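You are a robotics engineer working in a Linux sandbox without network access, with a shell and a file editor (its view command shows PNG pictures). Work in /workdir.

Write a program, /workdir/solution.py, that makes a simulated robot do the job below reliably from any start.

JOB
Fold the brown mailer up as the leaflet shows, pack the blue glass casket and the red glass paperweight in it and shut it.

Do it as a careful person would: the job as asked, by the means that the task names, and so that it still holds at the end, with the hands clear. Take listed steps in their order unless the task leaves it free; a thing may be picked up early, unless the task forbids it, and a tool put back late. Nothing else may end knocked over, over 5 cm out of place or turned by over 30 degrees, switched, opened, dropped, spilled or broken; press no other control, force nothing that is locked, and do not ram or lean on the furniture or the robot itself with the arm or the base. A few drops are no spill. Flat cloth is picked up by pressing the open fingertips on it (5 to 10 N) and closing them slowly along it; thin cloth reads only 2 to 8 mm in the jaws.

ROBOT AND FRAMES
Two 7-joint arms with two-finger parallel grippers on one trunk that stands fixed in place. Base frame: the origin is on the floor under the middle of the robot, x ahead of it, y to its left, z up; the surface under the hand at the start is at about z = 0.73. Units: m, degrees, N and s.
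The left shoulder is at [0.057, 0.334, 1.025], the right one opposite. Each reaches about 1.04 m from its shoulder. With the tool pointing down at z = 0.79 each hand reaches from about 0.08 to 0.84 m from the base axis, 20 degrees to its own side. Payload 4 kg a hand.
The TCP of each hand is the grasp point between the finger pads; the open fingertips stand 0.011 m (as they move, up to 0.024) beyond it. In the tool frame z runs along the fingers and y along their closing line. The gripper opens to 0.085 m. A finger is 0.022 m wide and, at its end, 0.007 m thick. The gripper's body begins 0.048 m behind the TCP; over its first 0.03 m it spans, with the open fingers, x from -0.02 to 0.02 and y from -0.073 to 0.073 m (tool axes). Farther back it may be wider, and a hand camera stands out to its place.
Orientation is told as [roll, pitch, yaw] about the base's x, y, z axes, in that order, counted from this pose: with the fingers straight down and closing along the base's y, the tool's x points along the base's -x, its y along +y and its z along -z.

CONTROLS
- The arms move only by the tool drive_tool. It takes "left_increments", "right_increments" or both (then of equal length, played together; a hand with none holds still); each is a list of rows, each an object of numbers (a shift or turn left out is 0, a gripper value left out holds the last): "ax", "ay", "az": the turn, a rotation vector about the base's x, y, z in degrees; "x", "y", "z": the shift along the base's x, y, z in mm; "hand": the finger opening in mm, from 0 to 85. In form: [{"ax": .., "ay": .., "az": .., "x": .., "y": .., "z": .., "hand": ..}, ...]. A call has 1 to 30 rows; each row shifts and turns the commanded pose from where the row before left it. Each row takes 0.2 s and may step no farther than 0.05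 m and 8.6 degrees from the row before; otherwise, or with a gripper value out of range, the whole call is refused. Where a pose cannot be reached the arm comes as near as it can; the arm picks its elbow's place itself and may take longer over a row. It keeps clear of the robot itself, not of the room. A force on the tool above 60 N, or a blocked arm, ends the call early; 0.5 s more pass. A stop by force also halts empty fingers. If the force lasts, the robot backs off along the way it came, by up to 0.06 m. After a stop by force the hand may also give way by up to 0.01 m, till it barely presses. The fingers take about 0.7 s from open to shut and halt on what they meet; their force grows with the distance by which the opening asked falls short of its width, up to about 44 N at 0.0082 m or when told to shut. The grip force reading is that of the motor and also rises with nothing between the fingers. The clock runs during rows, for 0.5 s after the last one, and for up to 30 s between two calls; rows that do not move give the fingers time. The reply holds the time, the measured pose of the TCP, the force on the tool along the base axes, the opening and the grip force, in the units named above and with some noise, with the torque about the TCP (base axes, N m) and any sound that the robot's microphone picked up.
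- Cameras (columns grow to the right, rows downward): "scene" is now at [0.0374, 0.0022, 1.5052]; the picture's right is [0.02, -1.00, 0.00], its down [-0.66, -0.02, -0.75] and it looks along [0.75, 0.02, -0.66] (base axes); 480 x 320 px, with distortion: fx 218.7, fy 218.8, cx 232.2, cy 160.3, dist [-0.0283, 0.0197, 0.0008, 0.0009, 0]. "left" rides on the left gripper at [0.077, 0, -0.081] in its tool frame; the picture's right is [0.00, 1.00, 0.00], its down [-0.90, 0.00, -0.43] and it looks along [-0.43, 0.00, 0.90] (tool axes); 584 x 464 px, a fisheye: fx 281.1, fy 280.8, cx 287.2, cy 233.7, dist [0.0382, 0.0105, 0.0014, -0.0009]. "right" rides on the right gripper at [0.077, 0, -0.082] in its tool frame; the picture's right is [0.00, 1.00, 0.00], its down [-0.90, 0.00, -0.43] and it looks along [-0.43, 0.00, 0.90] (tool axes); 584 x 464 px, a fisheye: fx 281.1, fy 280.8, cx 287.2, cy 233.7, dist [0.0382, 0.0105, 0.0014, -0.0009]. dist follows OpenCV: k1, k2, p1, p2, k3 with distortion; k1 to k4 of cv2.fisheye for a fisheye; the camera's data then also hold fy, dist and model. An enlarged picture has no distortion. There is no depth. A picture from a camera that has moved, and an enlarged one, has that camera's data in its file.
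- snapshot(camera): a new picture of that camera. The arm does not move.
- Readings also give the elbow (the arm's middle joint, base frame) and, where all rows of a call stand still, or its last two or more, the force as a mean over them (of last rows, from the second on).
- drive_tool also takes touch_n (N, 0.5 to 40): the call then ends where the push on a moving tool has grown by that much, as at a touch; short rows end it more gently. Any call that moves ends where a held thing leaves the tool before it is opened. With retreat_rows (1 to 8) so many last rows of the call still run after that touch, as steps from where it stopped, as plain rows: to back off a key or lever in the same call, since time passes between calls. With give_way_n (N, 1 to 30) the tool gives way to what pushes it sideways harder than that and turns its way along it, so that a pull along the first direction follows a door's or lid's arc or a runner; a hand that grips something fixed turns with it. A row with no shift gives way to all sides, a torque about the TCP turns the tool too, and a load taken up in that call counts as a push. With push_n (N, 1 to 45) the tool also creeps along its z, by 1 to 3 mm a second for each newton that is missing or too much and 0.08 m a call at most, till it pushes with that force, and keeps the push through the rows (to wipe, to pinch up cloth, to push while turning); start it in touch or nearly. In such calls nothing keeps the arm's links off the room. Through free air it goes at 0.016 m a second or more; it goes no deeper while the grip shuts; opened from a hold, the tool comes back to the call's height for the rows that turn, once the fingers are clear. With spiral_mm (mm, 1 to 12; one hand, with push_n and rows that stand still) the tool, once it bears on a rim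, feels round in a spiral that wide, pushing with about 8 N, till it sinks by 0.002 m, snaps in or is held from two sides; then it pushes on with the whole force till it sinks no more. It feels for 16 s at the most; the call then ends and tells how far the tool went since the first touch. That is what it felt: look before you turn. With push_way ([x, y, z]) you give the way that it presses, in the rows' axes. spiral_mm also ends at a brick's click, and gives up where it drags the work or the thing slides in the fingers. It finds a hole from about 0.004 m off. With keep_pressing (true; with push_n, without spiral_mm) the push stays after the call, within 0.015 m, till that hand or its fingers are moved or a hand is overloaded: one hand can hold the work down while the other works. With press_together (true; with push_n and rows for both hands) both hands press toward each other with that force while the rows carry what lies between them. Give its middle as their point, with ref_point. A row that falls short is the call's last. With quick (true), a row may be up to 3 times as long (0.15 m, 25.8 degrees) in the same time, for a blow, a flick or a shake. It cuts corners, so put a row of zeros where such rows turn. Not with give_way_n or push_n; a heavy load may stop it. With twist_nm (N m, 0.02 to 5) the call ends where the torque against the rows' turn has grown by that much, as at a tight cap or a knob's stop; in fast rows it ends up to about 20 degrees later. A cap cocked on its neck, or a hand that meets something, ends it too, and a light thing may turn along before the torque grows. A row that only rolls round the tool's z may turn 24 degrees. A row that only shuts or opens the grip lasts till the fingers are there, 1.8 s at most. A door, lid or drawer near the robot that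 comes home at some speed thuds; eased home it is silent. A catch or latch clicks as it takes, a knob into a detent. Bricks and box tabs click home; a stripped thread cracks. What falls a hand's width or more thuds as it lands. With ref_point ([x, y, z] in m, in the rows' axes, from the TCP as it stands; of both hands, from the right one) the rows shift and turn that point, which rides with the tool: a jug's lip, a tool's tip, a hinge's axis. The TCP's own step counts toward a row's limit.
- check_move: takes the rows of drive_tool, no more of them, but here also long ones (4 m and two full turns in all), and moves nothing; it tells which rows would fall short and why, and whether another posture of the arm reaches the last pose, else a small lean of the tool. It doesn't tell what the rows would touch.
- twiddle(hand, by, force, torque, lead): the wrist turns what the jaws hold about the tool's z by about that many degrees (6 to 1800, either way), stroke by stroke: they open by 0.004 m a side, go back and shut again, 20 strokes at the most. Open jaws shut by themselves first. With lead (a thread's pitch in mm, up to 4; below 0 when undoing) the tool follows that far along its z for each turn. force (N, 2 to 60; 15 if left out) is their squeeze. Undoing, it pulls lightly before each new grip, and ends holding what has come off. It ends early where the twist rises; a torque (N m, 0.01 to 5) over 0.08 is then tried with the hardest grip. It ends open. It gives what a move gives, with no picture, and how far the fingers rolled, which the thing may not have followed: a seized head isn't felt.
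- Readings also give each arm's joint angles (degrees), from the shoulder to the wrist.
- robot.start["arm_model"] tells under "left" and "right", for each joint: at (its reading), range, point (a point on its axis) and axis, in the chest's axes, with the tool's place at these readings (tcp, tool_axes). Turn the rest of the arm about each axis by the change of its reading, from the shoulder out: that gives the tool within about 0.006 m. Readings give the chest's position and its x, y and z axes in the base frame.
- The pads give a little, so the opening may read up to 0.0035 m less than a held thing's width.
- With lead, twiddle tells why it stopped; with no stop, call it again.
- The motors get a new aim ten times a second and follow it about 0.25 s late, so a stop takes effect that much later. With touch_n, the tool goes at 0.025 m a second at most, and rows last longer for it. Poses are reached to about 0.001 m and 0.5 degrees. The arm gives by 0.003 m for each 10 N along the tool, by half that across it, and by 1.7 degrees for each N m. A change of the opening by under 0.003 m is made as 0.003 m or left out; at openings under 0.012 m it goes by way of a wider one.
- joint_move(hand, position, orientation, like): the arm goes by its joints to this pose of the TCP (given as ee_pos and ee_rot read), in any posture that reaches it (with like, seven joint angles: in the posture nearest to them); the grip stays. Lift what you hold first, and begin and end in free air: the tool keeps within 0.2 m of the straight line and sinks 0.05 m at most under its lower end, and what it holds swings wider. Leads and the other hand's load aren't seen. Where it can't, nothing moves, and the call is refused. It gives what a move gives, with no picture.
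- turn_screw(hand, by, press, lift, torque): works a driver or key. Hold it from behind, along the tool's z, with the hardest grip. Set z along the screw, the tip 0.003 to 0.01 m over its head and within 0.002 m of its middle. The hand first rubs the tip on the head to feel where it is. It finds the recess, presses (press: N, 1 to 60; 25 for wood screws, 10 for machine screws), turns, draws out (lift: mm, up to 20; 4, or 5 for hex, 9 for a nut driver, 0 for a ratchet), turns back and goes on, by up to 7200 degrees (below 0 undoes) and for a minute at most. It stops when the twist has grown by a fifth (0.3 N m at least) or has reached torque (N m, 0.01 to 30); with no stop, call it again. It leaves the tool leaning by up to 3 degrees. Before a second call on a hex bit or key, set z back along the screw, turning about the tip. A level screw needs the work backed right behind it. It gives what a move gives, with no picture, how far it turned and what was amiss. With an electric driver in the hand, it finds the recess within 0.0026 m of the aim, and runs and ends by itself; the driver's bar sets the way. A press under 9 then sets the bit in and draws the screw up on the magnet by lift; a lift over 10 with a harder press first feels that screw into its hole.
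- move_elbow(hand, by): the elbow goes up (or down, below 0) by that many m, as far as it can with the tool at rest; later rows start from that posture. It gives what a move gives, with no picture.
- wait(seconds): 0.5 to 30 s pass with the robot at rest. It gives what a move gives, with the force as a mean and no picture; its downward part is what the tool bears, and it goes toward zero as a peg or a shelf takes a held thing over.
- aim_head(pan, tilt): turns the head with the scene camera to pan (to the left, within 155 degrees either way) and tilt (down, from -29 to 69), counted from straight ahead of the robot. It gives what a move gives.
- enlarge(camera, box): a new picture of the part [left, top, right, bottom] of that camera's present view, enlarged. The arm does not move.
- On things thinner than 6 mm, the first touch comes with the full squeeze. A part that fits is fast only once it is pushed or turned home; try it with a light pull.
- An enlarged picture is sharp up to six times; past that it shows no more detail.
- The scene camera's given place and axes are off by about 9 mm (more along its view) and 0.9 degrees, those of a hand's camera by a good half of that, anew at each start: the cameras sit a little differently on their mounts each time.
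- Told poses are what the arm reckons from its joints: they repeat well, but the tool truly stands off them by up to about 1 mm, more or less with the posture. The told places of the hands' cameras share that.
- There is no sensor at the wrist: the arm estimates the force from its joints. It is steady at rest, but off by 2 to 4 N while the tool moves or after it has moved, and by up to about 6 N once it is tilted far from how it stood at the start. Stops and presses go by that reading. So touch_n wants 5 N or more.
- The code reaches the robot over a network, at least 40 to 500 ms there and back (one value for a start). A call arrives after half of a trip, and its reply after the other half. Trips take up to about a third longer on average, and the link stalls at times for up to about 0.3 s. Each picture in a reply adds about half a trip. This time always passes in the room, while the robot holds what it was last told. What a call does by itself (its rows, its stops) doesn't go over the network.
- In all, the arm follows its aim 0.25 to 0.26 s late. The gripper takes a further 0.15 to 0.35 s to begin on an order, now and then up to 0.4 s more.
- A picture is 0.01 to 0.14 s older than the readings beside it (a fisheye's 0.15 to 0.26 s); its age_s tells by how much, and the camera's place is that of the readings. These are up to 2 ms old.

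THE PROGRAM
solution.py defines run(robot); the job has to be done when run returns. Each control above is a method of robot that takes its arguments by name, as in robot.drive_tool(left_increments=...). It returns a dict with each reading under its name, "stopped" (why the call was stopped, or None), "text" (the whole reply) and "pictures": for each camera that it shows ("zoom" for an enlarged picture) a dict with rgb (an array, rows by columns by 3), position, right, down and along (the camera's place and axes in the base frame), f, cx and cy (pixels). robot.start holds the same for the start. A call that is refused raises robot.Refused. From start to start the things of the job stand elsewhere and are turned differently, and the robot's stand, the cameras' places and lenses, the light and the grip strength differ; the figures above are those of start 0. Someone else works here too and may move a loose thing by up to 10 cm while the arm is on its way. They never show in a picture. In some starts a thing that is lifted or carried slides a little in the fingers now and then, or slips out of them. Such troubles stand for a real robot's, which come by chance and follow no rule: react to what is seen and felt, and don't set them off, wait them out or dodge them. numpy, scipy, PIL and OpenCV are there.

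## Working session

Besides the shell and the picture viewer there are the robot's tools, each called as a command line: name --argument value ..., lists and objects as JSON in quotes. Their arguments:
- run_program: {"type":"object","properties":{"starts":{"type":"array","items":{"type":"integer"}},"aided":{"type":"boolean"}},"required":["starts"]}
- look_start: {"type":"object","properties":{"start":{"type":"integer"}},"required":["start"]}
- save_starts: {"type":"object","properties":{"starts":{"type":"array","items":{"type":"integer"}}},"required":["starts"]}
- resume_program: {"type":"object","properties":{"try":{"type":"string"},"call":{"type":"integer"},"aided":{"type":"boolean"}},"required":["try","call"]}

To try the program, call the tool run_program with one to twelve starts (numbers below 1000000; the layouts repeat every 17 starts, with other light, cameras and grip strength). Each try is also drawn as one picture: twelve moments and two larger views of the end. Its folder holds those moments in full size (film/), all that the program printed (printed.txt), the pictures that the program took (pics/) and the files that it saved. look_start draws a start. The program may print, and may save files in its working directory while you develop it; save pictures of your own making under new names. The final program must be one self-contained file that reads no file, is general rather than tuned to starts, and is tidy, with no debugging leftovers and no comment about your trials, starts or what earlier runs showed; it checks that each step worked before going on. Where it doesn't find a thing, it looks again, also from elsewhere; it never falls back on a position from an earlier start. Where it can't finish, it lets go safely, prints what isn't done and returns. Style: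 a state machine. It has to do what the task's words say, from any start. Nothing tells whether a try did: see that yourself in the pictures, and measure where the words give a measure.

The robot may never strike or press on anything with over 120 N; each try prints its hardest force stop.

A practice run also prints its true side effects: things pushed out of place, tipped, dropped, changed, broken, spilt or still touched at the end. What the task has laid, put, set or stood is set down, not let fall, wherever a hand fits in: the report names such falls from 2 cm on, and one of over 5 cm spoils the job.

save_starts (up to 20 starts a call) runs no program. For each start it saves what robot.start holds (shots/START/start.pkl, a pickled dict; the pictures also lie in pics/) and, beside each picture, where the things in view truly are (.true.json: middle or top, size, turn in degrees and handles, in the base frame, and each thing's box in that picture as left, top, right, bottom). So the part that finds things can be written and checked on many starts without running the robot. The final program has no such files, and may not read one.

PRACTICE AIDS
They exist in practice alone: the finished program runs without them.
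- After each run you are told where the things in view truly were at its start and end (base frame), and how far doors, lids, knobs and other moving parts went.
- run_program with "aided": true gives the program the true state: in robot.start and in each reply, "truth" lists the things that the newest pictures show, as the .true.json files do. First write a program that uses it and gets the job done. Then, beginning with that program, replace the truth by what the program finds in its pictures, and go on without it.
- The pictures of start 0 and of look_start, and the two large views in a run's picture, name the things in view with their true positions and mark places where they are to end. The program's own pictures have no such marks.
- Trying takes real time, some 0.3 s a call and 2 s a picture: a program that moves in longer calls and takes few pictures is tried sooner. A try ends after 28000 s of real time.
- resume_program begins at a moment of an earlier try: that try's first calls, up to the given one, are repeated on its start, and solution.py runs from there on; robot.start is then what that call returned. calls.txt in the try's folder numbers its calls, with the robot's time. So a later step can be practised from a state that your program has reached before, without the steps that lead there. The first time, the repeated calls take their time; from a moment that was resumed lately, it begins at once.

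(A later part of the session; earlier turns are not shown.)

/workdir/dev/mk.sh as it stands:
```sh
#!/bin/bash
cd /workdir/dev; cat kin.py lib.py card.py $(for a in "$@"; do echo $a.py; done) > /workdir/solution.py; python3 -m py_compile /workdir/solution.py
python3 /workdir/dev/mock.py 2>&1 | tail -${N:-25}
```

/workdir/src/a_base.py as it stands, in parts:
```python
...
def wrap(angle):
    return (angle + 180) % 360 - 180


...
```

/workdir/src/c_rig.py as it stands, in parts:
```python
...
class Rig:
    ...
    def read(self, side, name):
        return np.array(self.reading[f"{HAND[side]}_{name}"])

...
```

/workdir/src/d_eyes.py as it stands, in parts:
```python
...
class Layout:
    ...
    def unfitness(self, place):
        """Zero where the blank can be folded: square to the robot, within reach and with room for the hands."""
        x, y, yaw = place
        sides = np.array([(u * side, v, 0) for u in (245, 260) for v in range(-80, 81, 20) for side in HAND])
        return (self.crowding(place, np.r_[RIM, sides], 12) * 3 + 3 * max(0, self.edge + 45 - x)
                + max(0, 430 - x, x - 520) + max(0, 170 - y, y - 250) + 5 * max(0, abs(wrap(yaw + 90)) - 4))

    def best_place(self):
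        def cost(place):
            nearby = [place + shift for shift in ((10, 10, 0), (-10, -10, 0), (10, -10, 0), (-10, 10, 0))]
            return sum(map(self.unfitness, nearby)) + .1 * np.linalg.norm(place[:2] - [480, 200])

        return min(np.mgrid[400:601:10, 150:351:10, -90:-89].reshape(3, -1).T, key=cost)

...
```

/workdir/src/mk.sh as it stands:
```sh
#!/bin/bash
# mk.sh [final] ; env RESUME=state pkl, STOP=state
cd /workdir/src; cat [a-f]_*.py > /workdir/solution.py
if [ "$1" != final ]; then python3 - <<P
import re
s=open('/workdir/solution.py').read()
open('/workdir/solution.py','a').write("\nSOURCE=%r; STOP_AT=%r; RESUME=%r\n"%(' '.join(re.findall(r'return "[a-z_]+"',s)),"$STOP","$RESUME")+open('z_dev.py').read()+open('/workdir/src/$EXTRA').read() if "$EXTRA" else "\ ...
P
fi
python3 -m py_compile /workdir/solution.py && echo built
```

```bash
cd /workdir; cat src/f_job.py
```

```text
# ---------------------------------------------------------------- the job

class Job:
    """The states of the job. Each does its step, checks it and names the next state."""

    def __init__(self, robot):
        self.rig = Rig(robot)
        self.eyes = Eyes(self.rig)
        self.layout = None
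        self.holder = None

    # -- moves that several states share

    def hold(self, side, at, axes, brace, opening=0, height=130, via=(0, 0)):
        """Pin a panel to the table with one hand, leaning a little against the push that is to come."""
        rig = self.rig
        spot = Pose(np.r_[at, corner_drop(axes)], axes, opening)
        rig.fly(side, spot.moved(*via, height))
        self.eyes.track(side)
        rig.sync(side)
        rig.move(side, [spot.moved(*via, height), spot.moved(*np.multiply(via, .3), 70), spot.moved(0, 0, 30),
                        spot.moved(0, 0, 6)], 45)
        self.holder = side
        rig.press(side, 26, 8)
        self.brace(brace)
        if rig.pose(side).tip[2] > spot.tip[2] + 9:
            raise Setback("the holding hand did not come down on the panel")

    def brace(self, force):
        self.rig.press(self.holder, 26, 6, (self.rig.force(self.holder)[:2] - force) / 1.3)

    def unhold(self):
        rig, side = self.rig, self.holder
        rig.stop_pressing(side)
        self.holder = None
        rig.move(side, [rig.pose(side).backed(100)], 45)
        self.step_aside(side)

    def step_aside(self, side):
        pose = Pose(np.array([side * 240, -50, 160.0]), mirrored(side, leaning(0, 10, [1, 0, 0])), self.rig.asked[side])
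        self.rig.fly(side, pose)

    def approach(self, side, pose):
        """Go to a pose near the mailer and look once more from there."""
        self.rig.fly(side, pose)
        self.eyes.track(side)
        self.rig.sync(side)

    def inspect(self, **spans):
        """Look at the mailer from above and from the head, and measure the named folds."""
        rig = self.rig
        rig.rise(LEFT, 215)
        rig.fly(LEFT, Pose(np.array([-20, -70, 215.0]), leaning(-90, 10, [0, 1, 0]), rig.asked[LEFT]))
        above = self.eyes.hand_view(LEFT)
        rig.fly(LEFT, Pose(np.array([-300, -70, 215.0]), leaning(-90, 10, [0, 1, 0]), rig.asked[LEFT]))
        return self.eyes.measure([above, self.eyes.close_up()], **spans)

    def pry(self, side, flap, bite=9):
        """Get under a flap's edge in two rounds and lift it to 45 degrees."""
        rig, length = self.rig, flap.length
        self.approach(side, flap.nose(length + 10, 130, 10))
        rig.move(side, [flap.nose(length + 10, 20, 10), flap.nose(length + 10, -1, 10)], 40)
        rig.move(side, [flap.nose(length - 1, -1, 10)] + [flap.at(a, bite, 0, 10) for a in (0, 2, 5, 9, 14, 20, 27, 35)], 8)
        rig.move(side, [flap.nose(length + 8, length * .55, 10), flap.nose(length + 8, 0)], 15)
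        rig.move(side, [flap.nose(length - 2, 0)] + [flap.at(a, 6, 10) for a in (9, 14, 20, 27, 35, 45)], 8)

    def grab_wall(self, side):
        self.approach(side, wall_pinch(side, 36).backed(110))
        self.rig.move(side, [wall_pinch(side, 36).backed(40), wall_pinch(side, 36)] + [wall_pinch(side, 0)] * 5, 25)
        if not 4 < self.rig.width(side) < 14:
            raise Setback("the side wall is not between the fingers")

    def release_wall(self, side):
        pose = wall_pinch(side, 36)
        self.rig.move(side, [pose] * 4 + [pose.backed(60), pose.backed(90).moved(side * 50, 0, 0)], 35)
        self.step_aside(side)

    # -- finding the blank and laying it square

    def survey(self):
        for side in HAND:
            self.rig.home(side)
        self.eyes.calibrate()
        self.layout = Layout(self.eyes.overview(), self.rig.frame)
        return "lay_square"

    def lay_square(self):
        goal = self.layout.best_place()
        for _ in range(6):
            if self.layout.unfitness(self.rig.frame.place) < self.layout.unfitness(goal) + 15:
                return "lift_wing"
            self.steer(goal)
            self.eyes.track()
        raise Setback("the blank does not follow the fingers")

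    def steer(self, goal):
        """Push the blank toward a place with a fingertip in each of two opposite notches of its outline."""
        rig, start = self.rig, self.rig.frame.place
        way = self.layout.way(start, goal)

        def stroke(corner):
            """How many places of the way the left hand can serve from this notch, and how far the hands get in line."""
            slants = [abs(wrap(np.degrees(np.arctan2(*(about_z(yaw) @ [148 * corner[0], 69 * corner[1], 0])[:2]))))
                      for _, _, yaw in way]
            count = int(np.argmax(np.r_[slants, 180] > 68))
            return count, -max(slants[:count], default=0)

        corner = np.array(max(((u, v) for u in (-1, 1) for v in (-1, 1)), key=stroke))
        count = stroke(corner)[0]
        middle = way[count // 2]

        def cage(side, place, height):
            outward = np.degrees(np.arctan2(*(middle[:2] - SHOULDER[side][:2])[::-1]))
            heading = 90 * round((outward - middle[2]) / 90)
            tip, axes = corner_cage(place, -side * corner, side, heading)
            return Pose(rig.frame.from_world(tip + UP * height), rig.frame.axes.T @ axes)

        rig.fly_both({side: cage(side, start, 130) for side in HAND})
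        self.eyes.track(LEFT, RIGHT)
        if np.linalg.norm((rig.frame.place - start) * [1, 1, 3]) < 25:
            way = [place + (rig.frame.place - start) * (1 - i / len(way)) for i, place in enumerate(way[:count])]
            rig.sync(*HAND)
            rig.move_both({side: [cage(side, way[0], z) for z in (40, 12)] for side in HAND}, 40)
            rig.sync(*HAND)
            rig.move_both({side: [cage(side, place, 0) for place in way] for side in HAND}, 10)
            rig.move_both({side: [cage(side, way[-1], z) for z in (10, 30, 180)] for side in HAND}, 45)
            rig.frame = Frame(*way[-1])
        for side in HAND:
            rig.home(side)

    # -- front and back walls

    def lift_wing(self):
        """Stand the lid's left wing up a little, as a handle for raising the back wall."""
        rig, flap = self.rig, Flap((-77, 190), (-1, 0), 58, 1)
        self.hold(RIGHT, (25, 188), leaning(-40, 28, [.6, .8, 0]), (4, 0))
        self.pry(LEFT, flap)
        rig.move(LEFT, [flap.at(55, 5, 10), flap.at(62, 4, 11)], 8)
        rig.wait(4)
        rig.move(LEFT, [flap.at(50, 2, 10), flap.at(35, -4, 5), flap.nose(70, 70), flap.nose(150, 130)], 20)
        self.unhold()
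        if self.inspect(wingL=(0, 60))["wingL"] < 24:
            raise Setback("the lid's wing stayed down")
        return "raise_back"

    def raise_back(self):
        rig = self.rig
        self.hold(RIGHT, (5, -15), leaning(-45, 27, [-.5, -1, 0]), (0, -2), height=90)
        self.approach(LEFT, wing_pinch(self.eyes.angles.get("back", 0), 35, 110, 34).moved(0, 0, 30))
        back, wing = self.eyes.angles.get("back", 0), self.eyes.angles["wingL"]

        def swing(angle):
            return wing_pinch(angle, np.interp(angle, [25, 95], [wing, wing - 10]), 33, 0)

        rig.move(LEFT, [wing_pinch(back, wing, out, opening) for out, opening in ((75, 34), (50, 34), (35, 22))], 15)
        rig.move(LEFT, [swing(back)] * 5)
        rig.move(LEFT, [swing(angle) for angle in np.linspace(back, 96, 20)], 15)
        rig.wait(3)
        rig.move(LEFT, [swing(angle) for angle in (85, 75, 65, 54)] + [swing(54).opened(34)] * 4
                 + [swing(52).opened(34).backed(57)])
        self.step_aside(LEFT)
        self.unhold()
        angles = self.inspect(back=(0, 80), wingL=(0, 60))
        if angles["back"] < 40:
            raise Setback("the back wall stayed down", "raise_back" if angles["wingL"] > 22 else "lift_wing")
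        return "raise_front"

    def raise_front(self):
        rig, flap = self.rig, Flap((-42, -56.5), (0, -1), 68, -1)
        self.hold(RIGHT, (18, 16), leaning(-15, 25, [0, 1, 0]), (0, 6), height=110, via=(70, -30))
        self.pry(LEFT, flap, 13)
        rig.move(LEFT, [flap.at(55, 5, 10), flap.at(65, 5, 11), flap.at(77, 5, 13), flap.at(90, 0, 16)], 8)
        rig.wait(2)
        rig.move(LEFT, [flap.at(75, 0, 16), flap.at(55, 0, 14), flap.nose(55, 100),
                        flap.nose(55, 130).moved(-170, 0, 0)], 25)
        rig.stop_pressing(RIGHT)
        self.holder = None
        rig.move(RIGHT, [rig.pose(RIGHT)._replace(tip=np.array(tip)) for tip in ((60, 0, 110), (250, -20, 150))], 40)
        if self.inspect(front=(0, 80))["front"] < 38:
            raise Setback("the front wall stayed down")
        return "set_back"

    def hold_right_flap(self, brace):
        self.hold(RIGHT, (165, 0), leaning(0, 25, [1, 0, 0]), brace, opening=66, height=110)

    def set_back(self):
        """Bend the back wall far over, so that it springs back to upright."""
        rig = self.rig
        self.hold_right_flap((0, -2))
        start = behind_back_wall(38)
        self.approach(LEFT, start.moved(-140, 0, 50))
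        rig.move(LEFT, [start.moved(-120, 0, 25), start.moved(-60, 0, 0), start, behind_back_wall(50)], 25)
        rig.move(LEFT, [behind_back_wall(angle) for angle in np.linspace(55, 160, 22)], 15)
        rig.wait(6)
        rig.move(LEFT, [behind_back_wall(angle) for angle in (135, 120, 105, 90, 75)])
        rig.move(LEFT, [behind_back_wall(75).moved(-110, 5, 30)], 40)
        self.eyes.measure([self.eyes.hand_view(LEFT), self.eyes.close_up()], back=(40, 110))
        if self.eyes.angles["back"] < 81:
            raise Setback("the back wall does not stand")
        return "flatten_wing"

    def flatten_wing(self):
        rig = self.rig
        if self.holder is None:
            self.hold_right_flap((0, -2))
        self.approach(LEFT, wing_pinch(87, 32, 100, 44))
        back, wing = self.eyes.angles["back"], self.eyes.angles["wingL"]
        rig.move(LEFT, [wing_pinch(back, wing, out, 44) for out in (60, 35)] + [wing_pinch(back, wing, 35, 0)] * 5, 15)
        rig.move(LEFT, [wing_pinch(back, angle, 35, 0) for angle in np.linspace(wing, -10, 5)], 8)
        rig.wait(4)
        flat = wing_pinch(back, 0, 35, 34)
        rig.move(LEFT, [flat.opened(0)] + [flat] * 4 + [flat.backed(55)])
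        self.step_aside(LEFT)
        if self.inspect(wingL=(-20, 50))["wingL"] > 14:
            raise Setback("the lid's wing is still bent")
        return "set_front"

    def set_front(self):
        rig, flap = self.rig, Flap((30, -56.5), (0, -1), 68, -1)
        if self.holder is None:
            self.hold_right_flap((0, 2))
        self.brace((0, 2))

        def over(angle):
            return flap.at(angle, 0, 16, np.interp(angle, [90, 140], [0, -16]))

        self.approach(LEFT, flap.nose(70, 130).moved(-100, 0, 0))
        rig.move(LEFT, [flap.nose(70, 110), flap.nose(66, 30)], 40)
        rig.move(LEFT, [over(angle) for angle in (66, 78, 90, 96, 108, 120, 135, 147, 158)], 10)
        rig.wait(6)
        rig.move(LEFT, [over(angle) for angle in (135, 120, 105, 90, 75)] + [flap.nose(35, 90)], 12)
        self.unhold()
        if self.inspect(front=(40, 110))["front"] < 81:
            raise Setback("the front wall does not stand")
        return "fold_left_ears"

    # -- ears and side walls

    def hold_inside(self, side, brace):
        self.hold(side, (side * 33, 3), mirrored(side, leaning(-35, 13, [*cos_sin(-33), 0])), brace)

    def fold_ears(self, side):
        rig = self.rig
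        self.hold_inside(-side, (-side * 2, 0))
        for end in (BACK, FRONT):
            start = behind_ear(side, end, -22).moved(0, end * 8, 0)
            self.approach(side, start.moved(side * 55, 0, 70))
            rig.move(side, [start.moved(side * 45, 0, 15), start, behind_ear(side, end, -15)], 30)
            rig.move(side, [behind_ear(side, end, angle) for angle in range(0, 151, 15)], 10)
            rig.wait(4)
            clear = behind_ear(side, end, 90).moved(side * 18, 0, 0)
            rig.move(side, [behind_ear(side, end, angle) for angle in (135, 120, 105, 90)]
                     + [clear, clear.moved(side * 75, 0, 20)], 25)
            self.eyes.angles[f"{WALL[end]} ear{SUFFIX[side]}"] = 86

    def fold_left_ears(self):
        self.fold_ears(LEFT)
        self.step_aside(LEFT)
        self.unhold()
        self.inspect()
        return "fold_right_ears"

    def fold_right_ears(self):
        rig = self.rig
        self.fold_ears(RIGHT)
        for end in (FRONT, BACK):
            start = behind_wall(end, 66)
            rig.fly(RIGHT, start.moved(90, 0, 30))
            rig.move(RIGHT, [start.moved(50, 0, 0), start], 30)
            rig.move(RIGHT, [behind_wall(end, angle) for angle in (80, 88, 94, 94)], 5)
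            rig.wait(2)
            rig.move(RIGHT, [behind_wall(end, 80), start, start.moved(50, 0, 0), start.moved(90, 0, 30)])
        self.step_aside(RIGHT)
        self.unhold()
        self.inspect(back=(70, 100), front=(70, 100))
        return "build_right_side"

    def lift_side(self, side):
        """Raise a side flap until its outer wall stands, starting the creases of the wall's top."""
        rig = self.rig
        self.pry(side, Flap((side * 160, 0), (side, 0), 69, 1))
        stages = [(5, 48, 12, 0), (15, 50, 14, 0), (27, 50, 16, 0), (40, 48, 18, 3), (52, 50, 18, 8),
                  (65, 52, 18, 12), (78, 55, 18, 16), (91, 58, 18, 20), (91, 68, 18, 20)]
        rig.move(side, [under_side(side, *stage) for stage in stages], 10)
        rig.wait(3)
        back = [under_side(side, *stage) for stage in stages[:4:-1] + [(45, 35, 18, 12)]]
        rig.move(side, back + [back[-1].moved(side * 40, 0, 30)])
        self.eyes.angles.update(side_folds(side, 52, 16, 16))

    def crease_top(self, side):
        """Break the crease between the outer wall and its top, which the inner wall cannot lever over."""
        rig = self.rig
        self.approach(side, on_ridge(side, 52, 10, 60, -30))
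        rig.move(side, [on_ridge(side, *stage) for stage in ((52, 10, 60, -6), (70, 10, 58, 0), (90, 12, 55, 0))], 8)
        for top, lean, depth in ((30, 45, 7), (50, 30, 11), (75, 10, 14), (95, -8, 17)):
            rig.move(side, [on_ridge(side, 90, top, lean, depth if side == RIGHT else depth * .8)] * 2, 4, turn=4)
        rig.wait(4)
        pose = on_ridge(side, 90, 90, -4, 0)
        rig.move(side, [pose, pose.moved(side * 8, 0, 25), pose.moved(side * 35, 0, 75)], 15)
        self.eyes.angles.update(side_folds(side, 52, 55, 30))

    def roll_in(self, side):
        """Take the side between the open fingers and close them, which rolls the inner wall down inside."""
        rig = self.rig
        start = astride_side(side, 50, 38, 15, 45, 30, 64).moved(side * 8, 0, 0)
        self.approach(side, start.moved(side * 25, 0, 20))
        path = [astride_side(side, *folds, 45, 30, 64).moved(side * 4, 0, 0)
                for folds in ((60, 48, 22), (70, 52, 25), (80, 56, 28))]
        rig.move(side, [start] + path + [astride_side(side, 90, 60, 30, 45, 30, 64)], 10)
        stages = [(70, 35, 43, 25), (78, 42, 42, 20), (85, 50, 42, 15), (90, 58, 42, 10), (90, 68, 42, 6),
                  (85, 80, 38, 3), (80, 92, 33, 1), (80, 99, 30, 0)]
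        for group in (stages[:3], stages[3:5], stages[5:]):
            rig.move(side, [astride_side(side, 90, *stage) for stage in group for _ in range(3)], 6)
        shut = astride_side(side, 90, 90, 90, 28, 0).opened(0)
        for lift in (0, 4, 8):
            rig.move(side, [shut.moved(0, 0, lift)] * 5, 6)
            if rig.width(side) < 11.5:
                break
        shut = shut.moved(0, 0, -10)
        rig.move(side, [shut] * 2, 4)
        rig.move(side, [shut.opened(14)] * 4)
        rig.move(side, [shut.opened(26)] * 4 + [shut.opened(26).backed(70)])
        self.eyes.angles.update(side_folds(side, 90, 92, 88))

    def seat_tabs(self, side):
        rig = self.rig
        ridge = Pose(np.array([side * 83, 4, 72.0]), about_u(22) @ about_v(-side * 5) @ tool_axes(DOWN, [0, 1, 0]))
        rig.move(side, [ridge.moved(0, 0, 30)] * 4 + [ridge.moved(0, 0, 12)], 15)
        rig.sync(side)
        rig.move(side, [ridge.moved(0, 0, -14)] * 2, 3, touch_n=24)
        rig.move(side, [ridge.moved(0, 0, 30)], 10)

    def build_side(self, side):
        rig, clicks = self.rig, self.rig.clicks
        self.hold_inside(-side, (-side * 4, 0))
        self.lift_side(side)
        self.crease_top(side)
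        self.roll_in(side)
        self.seat_tabs(side)
        rig.move(side, [rig.pose(side).moved(side * 90, 10, 70)], 40)
        rig.home(side)
        self.unhold()
        self.inspect()
        if rig.clicks - clicks < 2:
            raise Setback("the inner wall's tabs did not click home")

    def build_right_side(self):
        self.build_side(RIGHT)
        return "build_left_side"

    def build_left_side(self):
        self.build_side(LEFT)
        return "draw_near"

    # -- packing

    def draw_near(self):
        """Slide the box to where both arms reach it well."""
        rig = self.rig
        goal = np.array([max(470, self.layout.edge + 85), 130, -90])
        while self.layout.crowding(goal, PANELS["base"].rim, 110) > 0 and goal[1] < rig.frame.place[1]:
            goal[1] += 10
        self.grab_wall(RIGHT)
        rig.frame = Frame(*goal)
        rig.move(RIGHT, [wall_pinch(RIGHT, 0)], 12, turn=3)
        self.release_wall(RIGHT)
        self.eyes.track()
        if np.linalg.norm((rig.frame.place - goal) * [1, 1, 3]) > 25:
            raise Setback("the box did not slide along")
        return "pack_casket"

    def find_thing(self, thing):
        """The middle of the thing's top and the direction across it, seen from the right hand above it."""
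        rig, eyes = self.rig, self.eyes
        spot = spot_thing(eyes.overview(), thing)
        if spot is None:
            rig.rise(RIGHT)
            rig.home(RIGHT)
            spot = spot_thing(eyes.overview(), thing)
        if spot is None:
            spot = spot_thing(eyes.view_from_above(RIGHT, np.array([550, -150, TABLE_Z]), distance=330), thing)
        if spot is None:
            raise Setback(f"the {thing.name} is not in view")
        top = np.r_[spot, TABLE_Z + BOARD_HEIGHT + thing.height]
        rig.rise(RIGHT, 150)
        score, top, across = fit_thing(eyes.view_from_above(RIGHT, top, distance=110), thing, top, np.eye(3))
        if score < .15:
            raise Setback(f"the {thing.name} is not where it was seen")
        return top, across

    def pick_up(self, thing):
        rig = self.rig
        top, across = self.find_thing(thing)
        tip = top - UP * (thing.height - 10)

        def grip(way):
            back = np.cross(UP, way)
            needed = reaching(RIGHT, tip + UP * 60)
            lean = float(np.clip(np.degrees(np.arcsin(needed @ back)), 8, 25))
            axes = np.c_[way, back, UP] @ about_u(lean) @ tool_axes(DOWN, [0, -1, 0])
            tcp = tip - axes[:, 2] * tip_length(thing.width)
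            joints = rig.arms[RIGHT].solve(HOME_JOINTS[RIGHT], tcp + UP * 60, axes)
            short = np.linalg.norm(rig.arms[RIGHT].forward(joints)[0] - tcp - UP * 60)
            return abs(wrap(joints[6])) + 20 * short, lean, rig.pose_of(tcp, axes, thing.width)

        _, lean, pose = min(grip(across), grip(-across), key=lambda choice: choice[0])
        rig.fly(RIGHT, pose.opened(85).moved(0, 0, 70))
        rig.sync(RIGHT)
        rig.move(RIGHT, [pose.opened(85).moved(0, 0, z) for z in (30, 2)], 25)
        rig.move(RIGHT, [pose.opened(thing.width + 6)] * 3 + [pose.opened(thing.width - 12)] * 4)
        if abs(rig.width(RIGHT) - thing.width) > 8:
            raise Setback(f"the {thing.name} is not between the fingers")
        return pose.opened(thing.width - 12), lean

    def pack(self, thing, side, off_middle, tilt):
        rig = self.rig
        held, lean = self.pick_up(thing)
        rig.move(RIGHT, [held.moved(0, 0, 40)], 15, carrying=True)
        tipped = about_v(-side * tilt)
        goal = Pose(np.array([side * (off_middle - thing.width / 2), 4, 3.5]) + tipped @ [side * thing.width / 2, 0, 10],
                    tipped @ about_u(lean) @ tool_axes(DOWN, [0, -1, 0]), held.opening)
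        rig.fly(RIGHT, goal._replace(tip=np.array([200, -50, 115.0])), carrying=True)
        self.eyes.track(RIGHT)
        rig.sync(RIGHT)
        rig.move(RIGHT, [goal._replace(tip=np.array([60, -35, 115.0])), goal.backed(100)], 35, carrying=True)
        rig.sync(RIGHT)
        rig.move(RIGHT, [goal.backed(40), goal.moved(0, 0, 4), goal], 12, carrying=True)
        free = goal.opened(thing.width + 6)
        rig.move(RIGHT, [free] * 5)
        rig.move(RIGHT, [free.backed(30), free.backed(110), free._replace(tip=np.array([230, -70, 150.0]))], 25)
        self.inspect()

    def pack_casket(self):
        self.pack(CASKET, LEFT, 38, 15)
        return "pack_paperweight"

    def pack_paperweight(self):
        self.pack(PAPERWEIGHT, RIGHT, 35, 13)
        return "fold_tuck"

    # -- the lid

    def fold_tuck(self):
        rig = self.rig
        rig.rise(RIGHT, 150)
        rig.fly(RIGHT, Pose(np.array([280, 0, 260.0]), leaning(0, 30, [0, 1, 0])))
        self.grab_wall(LEFT)
        self.approach(RIGHT, tuck_pinch(0, 40).backed(110))
        rig.move(RIGHT, [tuck_pinch(0, 40).backed(40), tuck_pinch(0, 40)] + [tuck_pinch(0, 0)] * 5, 25)
        rig.move(RIGHT, [tuck_pinch(angle, 0) for angle in np.linspace(5, 98, 19)])
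        rig.wait(3)
        rig.move(RIGHT, [tuck_pinch(angle, 0) for angle in (88, 78, 68, 60)] + [tuck_pinch(60, 34)] * 4
                 + [tuck_pinch(60, 34).backed(70)])
        if self.eyes.measure([self.eyes.hand_view(RIGHT), self.eyes.close_up()], tuck=(0, 90))["tuck"] < 40:
            raise Setback("the tuck is not folded")
        return "fold_right_wing"

    def fold_wing(self, side):
        rig, start = self.rig, behind_wing(side, -5).moved(0, 10, 0)
        self.approach(side, start.moved(side * 70, 0, 20))
        rig.move(side, [start], 30)
        rig.move(side, [behind_wing(side, angle) for angle in np.linspace(0, 156, 17)], 10)
        rig.wait(4)
        clear = behind_wing(side, 90).moved(side * 18, 0, 0)
        rig.move(side, [behind_wing(side, angle) for angle in (135, 120, 105, 90)]
                 + [clear, clear.moved(side * 75, 0, 20)], 25)
        self.eyes.angles["wing" + SUFFIX[side]] = 90

    def fold_right_wing(self):
        self.fold_wing(RIGHT)
        self.release_wall(LEFT)
        self.rig.home(RIGHT)
        self.inspect()
        return "fold_left_wing"

    def fold_left_wing(self):
        self.grab_wall(RIGHT)
        self.fold_wing(LEFT)
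        return "shut_lid"

    def shut_lid(self):
        """Hold the tuck in with one finger and lead the lid down with the other."""
        rig = self.rig
        start = astride_lid(0, 55, 45, 0, 70).moved(0, 8, 0)
        self.approach(LEFT, start.moved(0, 0, 50))
        rig.move(LEFT, [start] + [astride_lid(0, tuck, out, 0, opening) for tuck, out, opening in (
            (70, 45, 66), (85, 44, 62), (100, 42, 52), (108, 42, None))], 8)
        rig.move(LEFT, [astride_lid(lid, 108, 40) for lid in (4, 8, 12)], 5)
        self.release_wall(RIGHT)
        rig.move(LEFT, [astride_lid(lid, 109, 40, (lid - 20) * .6) for lid in range(20, 46, 5)], 5)
        rig.move(LEFT, [astride_lid(lid, 111, out, lean) for lid, out, lean in (
            (50, 38, 17), (55, 37, 19), (60, 35, 20), (64, 33, 20), (68, 31, 20), (73, 28, 20))], 5)
        rig.move(LEFT, [on_lid(73, 8, 48)] * 3 + [on_lid(73)] * 3, 5)
        rig.move(LEFT, [on_lid(lid) for lid in (76, 80, 85, 90, 93, 96)], 5)
        rig.wait(5)
        rig.move(LEFT, [on_lid(90).moved(0, 0, 60)], 8)
        self.eyes.angles.update(lid=90, tuck=90)
        if self.inspect(lid=(40, 96))["lid"] < 85:
            raise Setback("the lid did not stay shut")
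        return "stand_clear"

    def stand_clear(self):
        for side in HAND:
            self.rig.rise(side)
            self.rig.home(side)
        return None


def run(robot):
    job, state = Job(robot), "survey"
    while state:
        state = getattr(job, state)()
```

```bash
cd /workdir; cat src/mock.py src/scan.py; ls runs | tail -5; cat tmp/v1.py | head -40
```

```text
# dry run: kinematics only, vision stubbed. S=start PLACE=x,y
import warnings; warnings.simplefilter('ignore')
import pickle,json,sys,os,copy,traceback,numpy as np
os.makedirs('/tmp/mock',exist_ok=True); os.chdir('/tmp/mock')
G={}; exec(compile(''.join(open('/workdir/src/'+f).read() for f in sorted(os.listdir('/workdir/src')) if f[0] in 'abcdef' and f[1]=='_'),'solution','exec'),G); globals().update(G)
class Robot:
    class Refused(Exception): pass
    def __init__(s,i):
        s.start=pickle.load(open(f'/workdir/shots/{i}/start.pkl','rb')); s.T={t['name']:t for c in('scene','left','right') for t in json.load(open(f'/workdir/shots/{i}/pics/000_{c}.true.json'))['things']}
        s.st=copy.deepcopy(s.start); s.calls=0; s.arm={HAND[h]:Arm(s.start,h) for h in HAND}; s.bad=set(); s.pics=0
    def rep(s): s.calls+=1; return dict(s.st)
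    def drive_tool(s,left_increments=None,right_increments=None,**k):
        if left_increments and right_increments: assert len(left_increments)==len(right_increments)
        for h,rows in(('left',left_increments),('right',right_increments)):
            if rows is None: continue
            assert 1<=len(rows)<=30; json.dumps(rows)
            for r in rows:
                d=np.array([r.get(a,0) for a in 'xyz']); w=np.array([r.get('a'+a,0) for a in 'xyz'])
                assert np.linalg.norm(d)<=50 and np.linalg.norm(w)<=8.6 and 0<=r.get('hand',0)<=85
                s.st[h+'_ee_pos']=list(s.st[h+'_ee_pos']+d/1000)
                s.st[h+'_ee_rot']=list((Rotation.from_rotvec(w,degrees=True)*Rotation.from_euler('xyz',s.st[h+'_ee_rot'],degrees=True)).as_euler('xyz',degrees=True))
                s.solve(h,s.st[h+'_joint angles'])
                if 'hand' in r: s.st[h+'_gripper_width']=r['hand']/1000
            st=[f.name for f in traceback.extract_stack()]
            if 'grab_wall' in st: s.st[h+'_gripper_width']=.008
            if 'pick_up' in st and s.st[h+'_gripper_width']<.05: s.st[h+'_gripper_width']=.054
        s.st['time_s']+=.2*len(left_increments or right_increments)+.7; r=s.rep()
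        if 'seat_tabs' in st: r['text']='heard: click, click'
        return r
    def joint_move(s,hand,position,orientation,like=None):
        s.st[hand+'_ee_pos']=position; s.st[hand+'_ee_rot']=orientation; s.solve(hand,like); return s.rep()
    def solve(s,h,q):
        p=np.array(s.st[h+'_ee_pos'])*1000; R=Rotation.from_euler('xyz',s.st[h+'_ee_rot'],degrees=True).as_matrix()@TOOL_AT_REST
        q=s.arm[h].solve(q,p,R); s.st[h+'_joint angles']=list(q); p1,R1=s.arm[h].forward(q)[:2]
        if np.linalg.norm(p1-p)>1.5 or abs(R1-R).max()>.02 or abs(q[6])>171:
            k=tuple('%s:%d'%(f.name,f.lineno) for f in traceback.extract_stack() if f.filename=='solution' and hasattr(Job,f.name))[-2:]
            if k not in s.bad: s.bad.add(k); print('  UNREACH',h,p.round(),q.round(),*k)
    def __getattr__(s,n):
        if n in('wait','aim_head'): return lambda **k:s.rep()
        raise AttributeError(n)
def trial(i,place=None):
    r=Robot(i); m=r.T['brown mailer']; V=View('scene',r.start['pictures']['scene'],{'scene':np.zeros(6)})
    def pic(*a,**k): r.pics+=1; return V
    Eyes.hand_view=Eyes.close_up=Eyes.overview=pic; Eyes.settle=lambda s,v:None
    def measure(s,views,**spans):
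        st=[f.name for f in traceback.extract_stack()]
        for n in spans: s.angles[n]={'wingL':0 if 'flatten_wing' in st else 34 if 'fold_wing' not in st else 90,'back':50 if 'raise_back' in st else 87,'front':50 if 'raise_front' in st else 87,'tuck':56}.get(n,88)
        return s.angles
    Eyes.measure=measure
    F=Frame(*(np.array(m['centre'][:2])*1000),m['yaw']); G['find_blank']=lambda v:F; G['fit_mailer']=lambda *a,**k:(F,{},999,1); View.edges=lambda *a:(np.zeros(99),0,0,0)
    def T(th): return r.T.get(th.name) or dict(centre=[.6,-.2,.75],yaw=0)
    G['spot_thing']=lambda v,th:np.array(T(th)['centre'][:2])*1000
    G['fit_thing']=lambda v,th,o,a:(1,np.r_[np.array(T(th)['centre'][:2])*1000,740+th.height],about_z(T(th)['yaw']+(90 if th is PAPERWEIGHT else 0))[:,0])
    if place is not None: F=Frame(*place); Layout.best_place=lambda s:place; Layout.unfitness=lambda s,p:0; Layout.crowding=lambda s,p,*a:place[1]-75-p[1]; Layout.__init__=lambda s,*a:setattr(s,'edge',place[0]-70)
    if os.environ.get('EXTRA'): exec(open('/workdir/src/'+os.environ['EXTRA']).read(),globals(),dict(r=r))
    print('start',i); run(r); print('  ok',r.calls,'calls',r.pics,'pics',round(r.st['time_s']),'s')
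P=os.environ.get('PLACE')
for i in os.environ.get('S','5').split(','):
    for p in (eval(P) if P else [None]): p and print(p); trial(int(i),p and np.array(p,float))
# feasibility of each state's contact poses over places
import os,sys,io,contextlib; os.environ['S']='5'; os.environ['PLACE']='[]'
exec(open('/workdir/src/mock.py').read())
REC=[]; _mb=Rig.move_both; _home=Rig.home
def st(): return [f.name for f in traceback.extract_stack() if f.filename=='solution' and hasattr(Job,f.name)]
def mb(self,paths,*a,**k):
    s=st(); ln=[f.lineno for f in traceback.extract_stack() if f.filename=='solution' and hasattr(Job,f.name)][-1]; fly=any(f.name=='fly_both' for f in traceback.extract_stack())
    if s[0] not in('survey','lay_square') and 'pick_up' not in s:
        for h,p in paths.items():
            for q in (p[-1:] if fly else p[::max(1,len(p)//3)]+p[-1:]): REC.append((s[0],s[-1]+':%d'%ln,h,q))
    return _mb(self,paths,*a,**k)
Rig.move_both=mb
with contextlib.redirect_stdout(io.StringIO()): trial(5,np.array([475.,200,-90]))
A={h:Arm(Robot(5).start,h) for h in HAND}
def bad(place,states):
    rig=Rig.__new__(Rig); rig.frame=Frame(*place); out={}; Q={h:HOME_JOINTS[h] for h in HAND}
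    for s,tag,h,p in REC:
        if s not in states: continue
        t,R=rig.tcp_of(p); q=A[h].solve(Q[h],t,R); e=np.linalg.norm(A[h].forward(q)[0]-t)
        if e>1.5 or abs(wrap(q[6]))>170: q=A[h].solve(HOME_JOINTS[h],t,R); e=np.linalg.norm(A[h].forward(q)[0]-t)
        q[6]=wrap(q[6]); Q[h]=q if e<1.5 else HOME_JOINTS[h]
        k='N' if q[3]>142 else 'F' if e>1.5 or q[3]<12 else 'R' if abs(q[6])>170 else None
        if k: out[tag+HAND[h][0]]=k
    return out
GR={'A':('lift_wing','raise_back','raise_front'),'B':('set_back','flatten_wing','set_front','fold_left_ears'),'C':('fold_right_ears','build_right_side'),'D':('build_left_side',),'E':('pack_casket','pack_paperweight'),'F':('fold_tuck','fold_right_wing','fold_left_wing','shut_lid')}
if __name__=='__main__':
  import collections
  for g in sys.argv[1]:
    C=collections.Counter(); ys=(170,215,260) if g<'E' else (80,130,180,230); print(g,'rows x; groups yaw -100,-90,-80,-70; y',ys)
    for x in(430,455,480,505,530):
        o='%d '%x
        for yaw in(-100,-90,-80,-70):
            for y in ys:
                b=bad((x,y,yaw),GR[g]); o+=' %-5s'%((''.join(sorted(set(b.values())))+str(len(b))) if b else '.')
                if yaw in(-90,): C.update(k+v for k,v in b.items())
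            o+='|'
        print(o)
    print(dict(C))
040_start5
041_start5
042_start5
043_start5
044_start5
import pickle,json,time
for f in('a_base','b_view'): exec(open('/workdir/src/%s.py'%f).read())
np.set_printoptions(precision=1,suppress=True,linewidth=200)
for i in range(17):
    st=pickle.load(open(f'/workdir/shots/{i}/start.pkl','rb'))
    m=[t for c in('scene','left','right') for t in json.load(open(f'/workdir/shots/{i}/pics/000_{c}.true.json'))['things'] if t['name']=='brown mailer'][0]
    T=np.r_[np.array(m['centre'][:2])*1000,m['yaw']]
    mounts={c:np.zeros(6) for c in('scene','left','right')}
    V=[View(c,st['pictures'][c],mounts) for c in mounts]; t=time.time()
    f=find_blank(V[0]); t1=time.time()
    f2,_,n,q=fit_mailer(V,f,{},calibrate=True)
    print(i,f.place-T,f2.place-T,n,round(q,2),mounts['left'],'%.1f %.1f'%(t1-t,time.time()-t1))
```

```bash
cd /workdir; python3 - <<'P'
import re
s=open('src/d_eyes.py').read()
s=s.replace("max(0, 430 - x, x - 520) + max(0, 170 - y, y - 250) + 5 * max(0, abs(wrap(yaw + 90)) - 4))","max(0, 460 - x, x - 500) + max(0, 160 - y, y - 220) + 5 * max(0, abs(wrap(yaw + 88)) - 3))")
s=s.replace("np.mgrid[400:601:10, 150:351:10, -90:-89]","np.mgrid[400:601:10, 150:351:10, -88:-87]")
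open('src/d_eyes.py','w').write(s)
P
cat tmp/v2.py; python3 tmp/v2.py 2>&1 | head -40; src/mk.sh
```

```text
import pickle,json,time
for f in('a_base','b_view','c_rig','d_eyes'): exec(open('/workdir/src/%s.py'%f).read())
np.set_printoptions(precision=1,suppress=True,linewidth=200)
ims=[]
for i in range(17):
    st=pickle.load(open(f'/workdir/shots/{i}/start.pkl','rb'))
    T={t['name']:t for c in('scene','left','right') for t in json.load(open(f'/workdir/shots/{i}/pics/000_{c}.true.json'))['things']}
    mounts={c:np.zeros(6) for c in('scene','left','right')}
    V=[View(c,st['pictures'][c],mounts) for c in mounts]
    f,_,n,q=fit_mailer(V,find_blank(V[0]),{},calibrate=True); t=time.time()
    L=Layout(V[0],f); g=L.best_place(); w=L.way(f.place,g); o='%d edge %.0f unfit %.0f goal %s %.0f mid %s %.1fs'%(i,L.edge,L.unfitness(f.place),g,L.unfitness(g),w[10].round(),time.time()-t)
    for th in(CASKET,PAPERWEIGHT):
        s=spot_thing(V[0],th); tr=T.get(th.name); t=time.time()
        if s is None: o+=' | none'; continue
        if tr:
            c=np.array(tr['centre'][:2])*1000; o+=' | %s'%(s-c).round()
            sc,p,d=fit_thing(V[2],th,np.r_[s,740+th.height],np.eye(3)); o+=' %.2f %s %.0f'%(sc,(p[:2]-c).round(),(np.degrees(np.arctan2(d[1],d[0]))-tr['yaw']-(90 if th is PAPERWEIGHT else 0)+90)%180-90)
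    print(o,'%.1f'%(time.time()-t))
    im=np.dstack([L.plan.of(V[0].rgb[...,k]) for k in(2,1,0)]).astype(np.uint8); im[L.room==0]//=3
    for p in Frame(*g).to_world(RIM): im[int((p[0]-150)/5),int((p[1]+650)/5)]=(0,0,255)
    im[int((L.edge-150)/5)]=255; ims.append(im[::-1,::-1])
ims+=[ims[0]*0]*3
cv2.imwrite('/workdir/tmp/m.png',np.vstack([np.hstack(ims[i:i+5]) for i in range(0,20,5)]))
0 edge 380 unfit 324 goal [470 230 -88] 10 mid [526. 264. -63.] 0.2s | [-1.  6.] 0.18 [4. 5.] 2 | [-3.  5.] 0.33 [-3. -1.] 2 0.1
1 edge 465 unfit 172 goal [520 200 -88] 20 mid [554. 240. -92.] 0.2s | [-11.   1.] 0.11 [-16.  -3.] -1 | [-15.   4.] 0.23 [-16.  -2.] -3 0.1
2 edge 370 unfit 331 goal [480 200 -88] 0 mid [509. 155. -70.] 0.2s | [-7.  2.] 0.31 [-8. -2.] -1 | [-7.  7.] 0.64 [-7.  0.] 1 0.1
3 edge 370 unfit 367 goal [480 200 -88] 36 mid [460. 381. -67.] 0.2s | [-2.  5.] 0.47 [10. 10.] -79 | [-9.  7.] 0.28 [-7. -3.] 83 0.1
4 edge 330 unfit 115 goal [480 200 -88] 36 mid [398. 356. -83.] 0.2s | [5. 2.] 0.31 [-0.  0.] -2 | [3. 4.] 0.46 [3. 1.] 0 0.1
5 edge 275 unfit 12 goal [460 190 -88] 0 mid [441. 203. -91.] 0.2s | [-4.  9.] 0.33 [-9.  8.] 0 | [-8. 11.] 0.46 [-6.  6.] 0 0.1
6 edge 415 unfit 295 goal [470 210 -88] 0 mid [ 534.  213. -105.] 0.2s | [-5.  5.] 0.13 [-9. -5.] 2 | [-9.  7.] 0.17 [-8. -1.] 2 0.1
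7 edge 325 unfit 148 goal [480 200 -88] 0 mid [ 472.  189. -101.] 0.2s | [4. 4.] 0.32 [3. 0.] 0 | [2. 7.] 0.46 [3. 2.] 0 0.1
8 edge 425 unfit 312 goal [480 200 -88] 0 mid [535. 259. -73.] 0.2s | [-7.  4.] 0.15 [ -7. -10.] 1 | [-7.  4.] 0.42 [-6. -9.] 1 0.1
9 edge 380 unfit 128 goal [480 230 -88] 31 mid [495. 235. -97.] 0.2s | [3. 1.] 0.28 [ 1. -2.] 1 | [-2. -0.] 0.52 [-0. -1.] 1 0.1
10 edge 320 unfit 0 goal [470 170 -88] 0 mid [449. 150. -88.] 0.2s | [-1.  1.] 0.25 [-3. -0.] 0 | [-7.  6.] 0.48 [-5.  4.] 0 0.1
11 edge 270 unfit 62 goal [440 200 -88] 20 mid [419. 199. -87.] 0.2s | [-7.  1.] 0.39 [-6. -2.] 1 | [-9.  0.] 0.63 [-6. -5.] 1 0.1
12 edge 270 unfit 41 goal [440 220 -88] 20 mid [428. 222. -89.] 0.2s | [-1.  4.] 0.34 [-1.  1.] 0 | [-3.  3.] 0.58 [-2. -2.] 0 0.1
13 edge 470 unfit 295 goal [520 230 -88] 30 mid [568. 240. -72.] 0.2s | [  7. -20.] 0.33 [-5.  4.] 0 | [-6.  9.] 0.55 [-5.  7.] 0 0.1
14 edge 265 unfit 323 goal [450 200 -88] 46 mid [357. 159. -73.] 0.2s | [-14.   5.] 0.41 [-12.  -2.] 1 | [-16.   8.] 0.81 [-10.   0.] -1 0.1
15 edge 380 unfit 240 goal [480 200 -88] 0 mid [ 511.  166. -101.] 0.2s | [-0.  5.] 0.37 [-4.  1.] 0 | [-3.  5.] 0.53 [-3. -3.] -90 0.1
16 edge 430 unfit 879 goal [490 200 -88] 0 mid [549. 103. -26.] 0.2s | [1. 4.] 0.36 [-2.  3.] 0 | [-2.  6.] 0.52 [0. 2.] -2 0.1
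built
```

run_program --starts '[5]' --aided true

```text
start 5: the program crashed; ended at 578 s after 266 calls; force stops 0; side effects: post box is still touched; post box right roll is still touched; post box right inner is still touched; picture: runs/045_start5/film.png
truly, at the start (base frame, m): brown mailer middle [0.465, 0.213, 0.731], turned -93.0 degrees; blue glass casket middle [0.581, -0.246, 0.752], turned -134.0 degrees; brown mailer inside top [0.469, 0.213, 0.733], turned -93.0 degrees; red glass paperweight middle [0.513, -0.166, 0.75], turned 124.0 degrees; brown mailer left back ear middle [0.561, 0.318, 0.731], turned to 0.0 degrees (shut 90.0, open 0.0); brown mailer left wall top middle [0.475, 0.373, 0.731], turned to 0.0 degrees (shut 90.0, open 0.0); brown mailer left lid wing middle [0.65, 0.304, 0.731], turned to 0.0 degrees (shut 90.0, open 0.0); brown mailer left inner wall middle [0.477, 0.409, 0.731], turned to 0.0 degrees (shut 90.0, open 0.0); brown mailer left outer wall middle [0.473, 0.335, 0.731], turned to -0.0 degrees (shut 90.0, open 0.0); brown mailer back wall middle [0.556, 0.208, 0.731], turned to -0.0 degrees (shut 90.0, open 0.0); brown mailer lid middle [0.645, 0.202, 0.731], turned to -0.0 degrees (shut 90.0, open 0.0); brown mailer left front ear middle [0.383, 0.328, 0.731], turned to -0.0 degrees (shut 90.0, open 0.0); brown mailer tuck flap middle [0.729, 0.197, 0.731], turned to -0.0 degrees (shut 90.0, open 0.0); brown mailer right inner wall middle [0.454, 0.017, 0.731], turned to 0.0 degrees (shut 90.0, open 0.0); order board middle [0.552, -0.212, 0.735], turned -140.0 degrees; brown mailer front wall middle [0.375, 0.218, 0.731], turned to 0.0 degrees (shut 90.0, open 0.0)
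truly, at the end (base frame, m): brown mailer middle [0.455, 0.205, 0.731], turned -95.0 degrees; blue glass casket middle [0.581, -0.246, 0.752], turned -134.0 degrees; brown mailer inside top [0.459, 0.204, 0.733], turned -95.0 degrees; red glass paperweight middle [0.513, -0.166, 0.75], turned 124.0 degrees; brown mailer right wall top middle [0.447, 0.121, 0.799], turned to 92.8 degrees (shut 90.0, open 0.0); brown mailer right inner wall middle [0.451, 0.154, 0.786], turned to 20.7 degrees (shut 90.0, open 0.0); brown mailer right outer wall middle [0.447, 0.117, 0.766], turned to 90.3 degrees (shut 90.0, open 0.0); brown mailer left front ear middle [0.429, 0.295, 0.766], turned to 84.5 degrees (shut 90.0, open 0.0); brown mailer left back ear middle [0.498, 0.289, 0.766], turned to 83.5 degrees (shut 90.0, open 0.0); brown mailer right front ear middle [0.413, 0.123, 0.766], turned to 89.9 degrees (shut 90.0, open 0.0); brown mailer right back ear middle [0.481, 0.117, 0.766], turned to 89.9 degrees (shut 90.0, open 0.0); brown mailer front wall middle [0.396, 0.21, 0.765], turned to 84.8 degrees (shut 90.0, open 0.0); brown mailer back wall middle [0.514, 0.199, 0.766], turned to 85.5 degrees (shut 90.0, open 0.0); brown mailer right lid wing middle [0.51, 0.097, 0.854], turned to 1.2 degrees (shut 90.0, open 0.0); brown mailer left outer wall middle [0.467, 0.327, 0.732], turned to 0.0 degrees (shut 90.0, open 0.0); brown mailer lid middle [0.52, 0.198, 0.854], turned to 1.2 degrees (shut 90.0, open 0.0)
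truly, parts that move: brown mailer left back ear turns from 90 (shut) to 0 (open) degrees: 0 at the start, -33.6 to 145.5 on the way, 83.5 at the end; brown mailer left wall top turns from 90 (shut) to 0 (open) degrees: 0 at the start, -0.1 to 0.1 on the way, 0 at the end; brown mailer left lid wing turns from 90 (shut) to 0 (open) degrees: 0 at the start, -9.3 to 63 on the way, 1.8 at the end; brown mailer left inner wall turns from 90 (shut) to 0 (open) degrees: 0 at the start, -0.1 to 0 on the way, -0.1 at the end; brown mailer left outer wall turns from 90 (shut) to 0 (open) degrees: -0 at the start, -0 to 0.3 on the way, 0 at the end; brown mailer back wall turns from 90 (shut) to 0 (open) degrees: -0 at the start, -0 to 149.9 on the way, 85.5 at the end; brown mailer lid turns from 90 (shut) to 0 (open) degrees: -0 at the start, -1.4 to 4.2 on the way, 1.2 at the end; brown mailer left front ear turns from 90 (shut) to 0 (open) degrees: -0 at the start, -29.9 to 147.4 on the way, 84.5 at the end
Traceback (most recent call last):
  File "solution.py", line 1518, in run
    _run(robot)
    ~~~~^^^^^^^
  File "solution.py", line 1424, in run
    state = getattr(job, state)()
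  File "solution.py", line 1496, in g
    try: return f(self)
                ~^^^^^^
  File "solution.py", line 1260, in build_right_side
    self.build_side(RIGHT)
    ~~~~~~~~~~~~~~~^^^^^^^
  File "solution.py", line 1249, in build_side
    self.crease_top(side)
    ~~~~~~~~~~~~~~~^^^^^^
  File "solution.py", line 1208, in crease_top
    rig.move(side, [on_ridge(side, 90, top, lean, depth if side == RIGHT else depth * .8)] * 2, 4, turn=4)
    ~~~~~~~~^^^^^^^^^^^^^^^^^^^^^^^^^^^^^^^^^^^^^^^^^^^^^^^^^^^^^^^^^^^^^^^^^^^^^^^^^^^^^^^^^^^^^^^^^^^^^^
  File "solution.py", line 501, in move
    return self.move_both({side: list(path)}, step, **options)
           ~~~~~~~~~~~~~~^^^^^^^^^^^^^^^^^^^^^^^^^^^^^^^^^^^^^
  File "solution.py", line 498, in move_both
    raise Setback(reason)
<run_path>.Setback: a pose is out of reach
```

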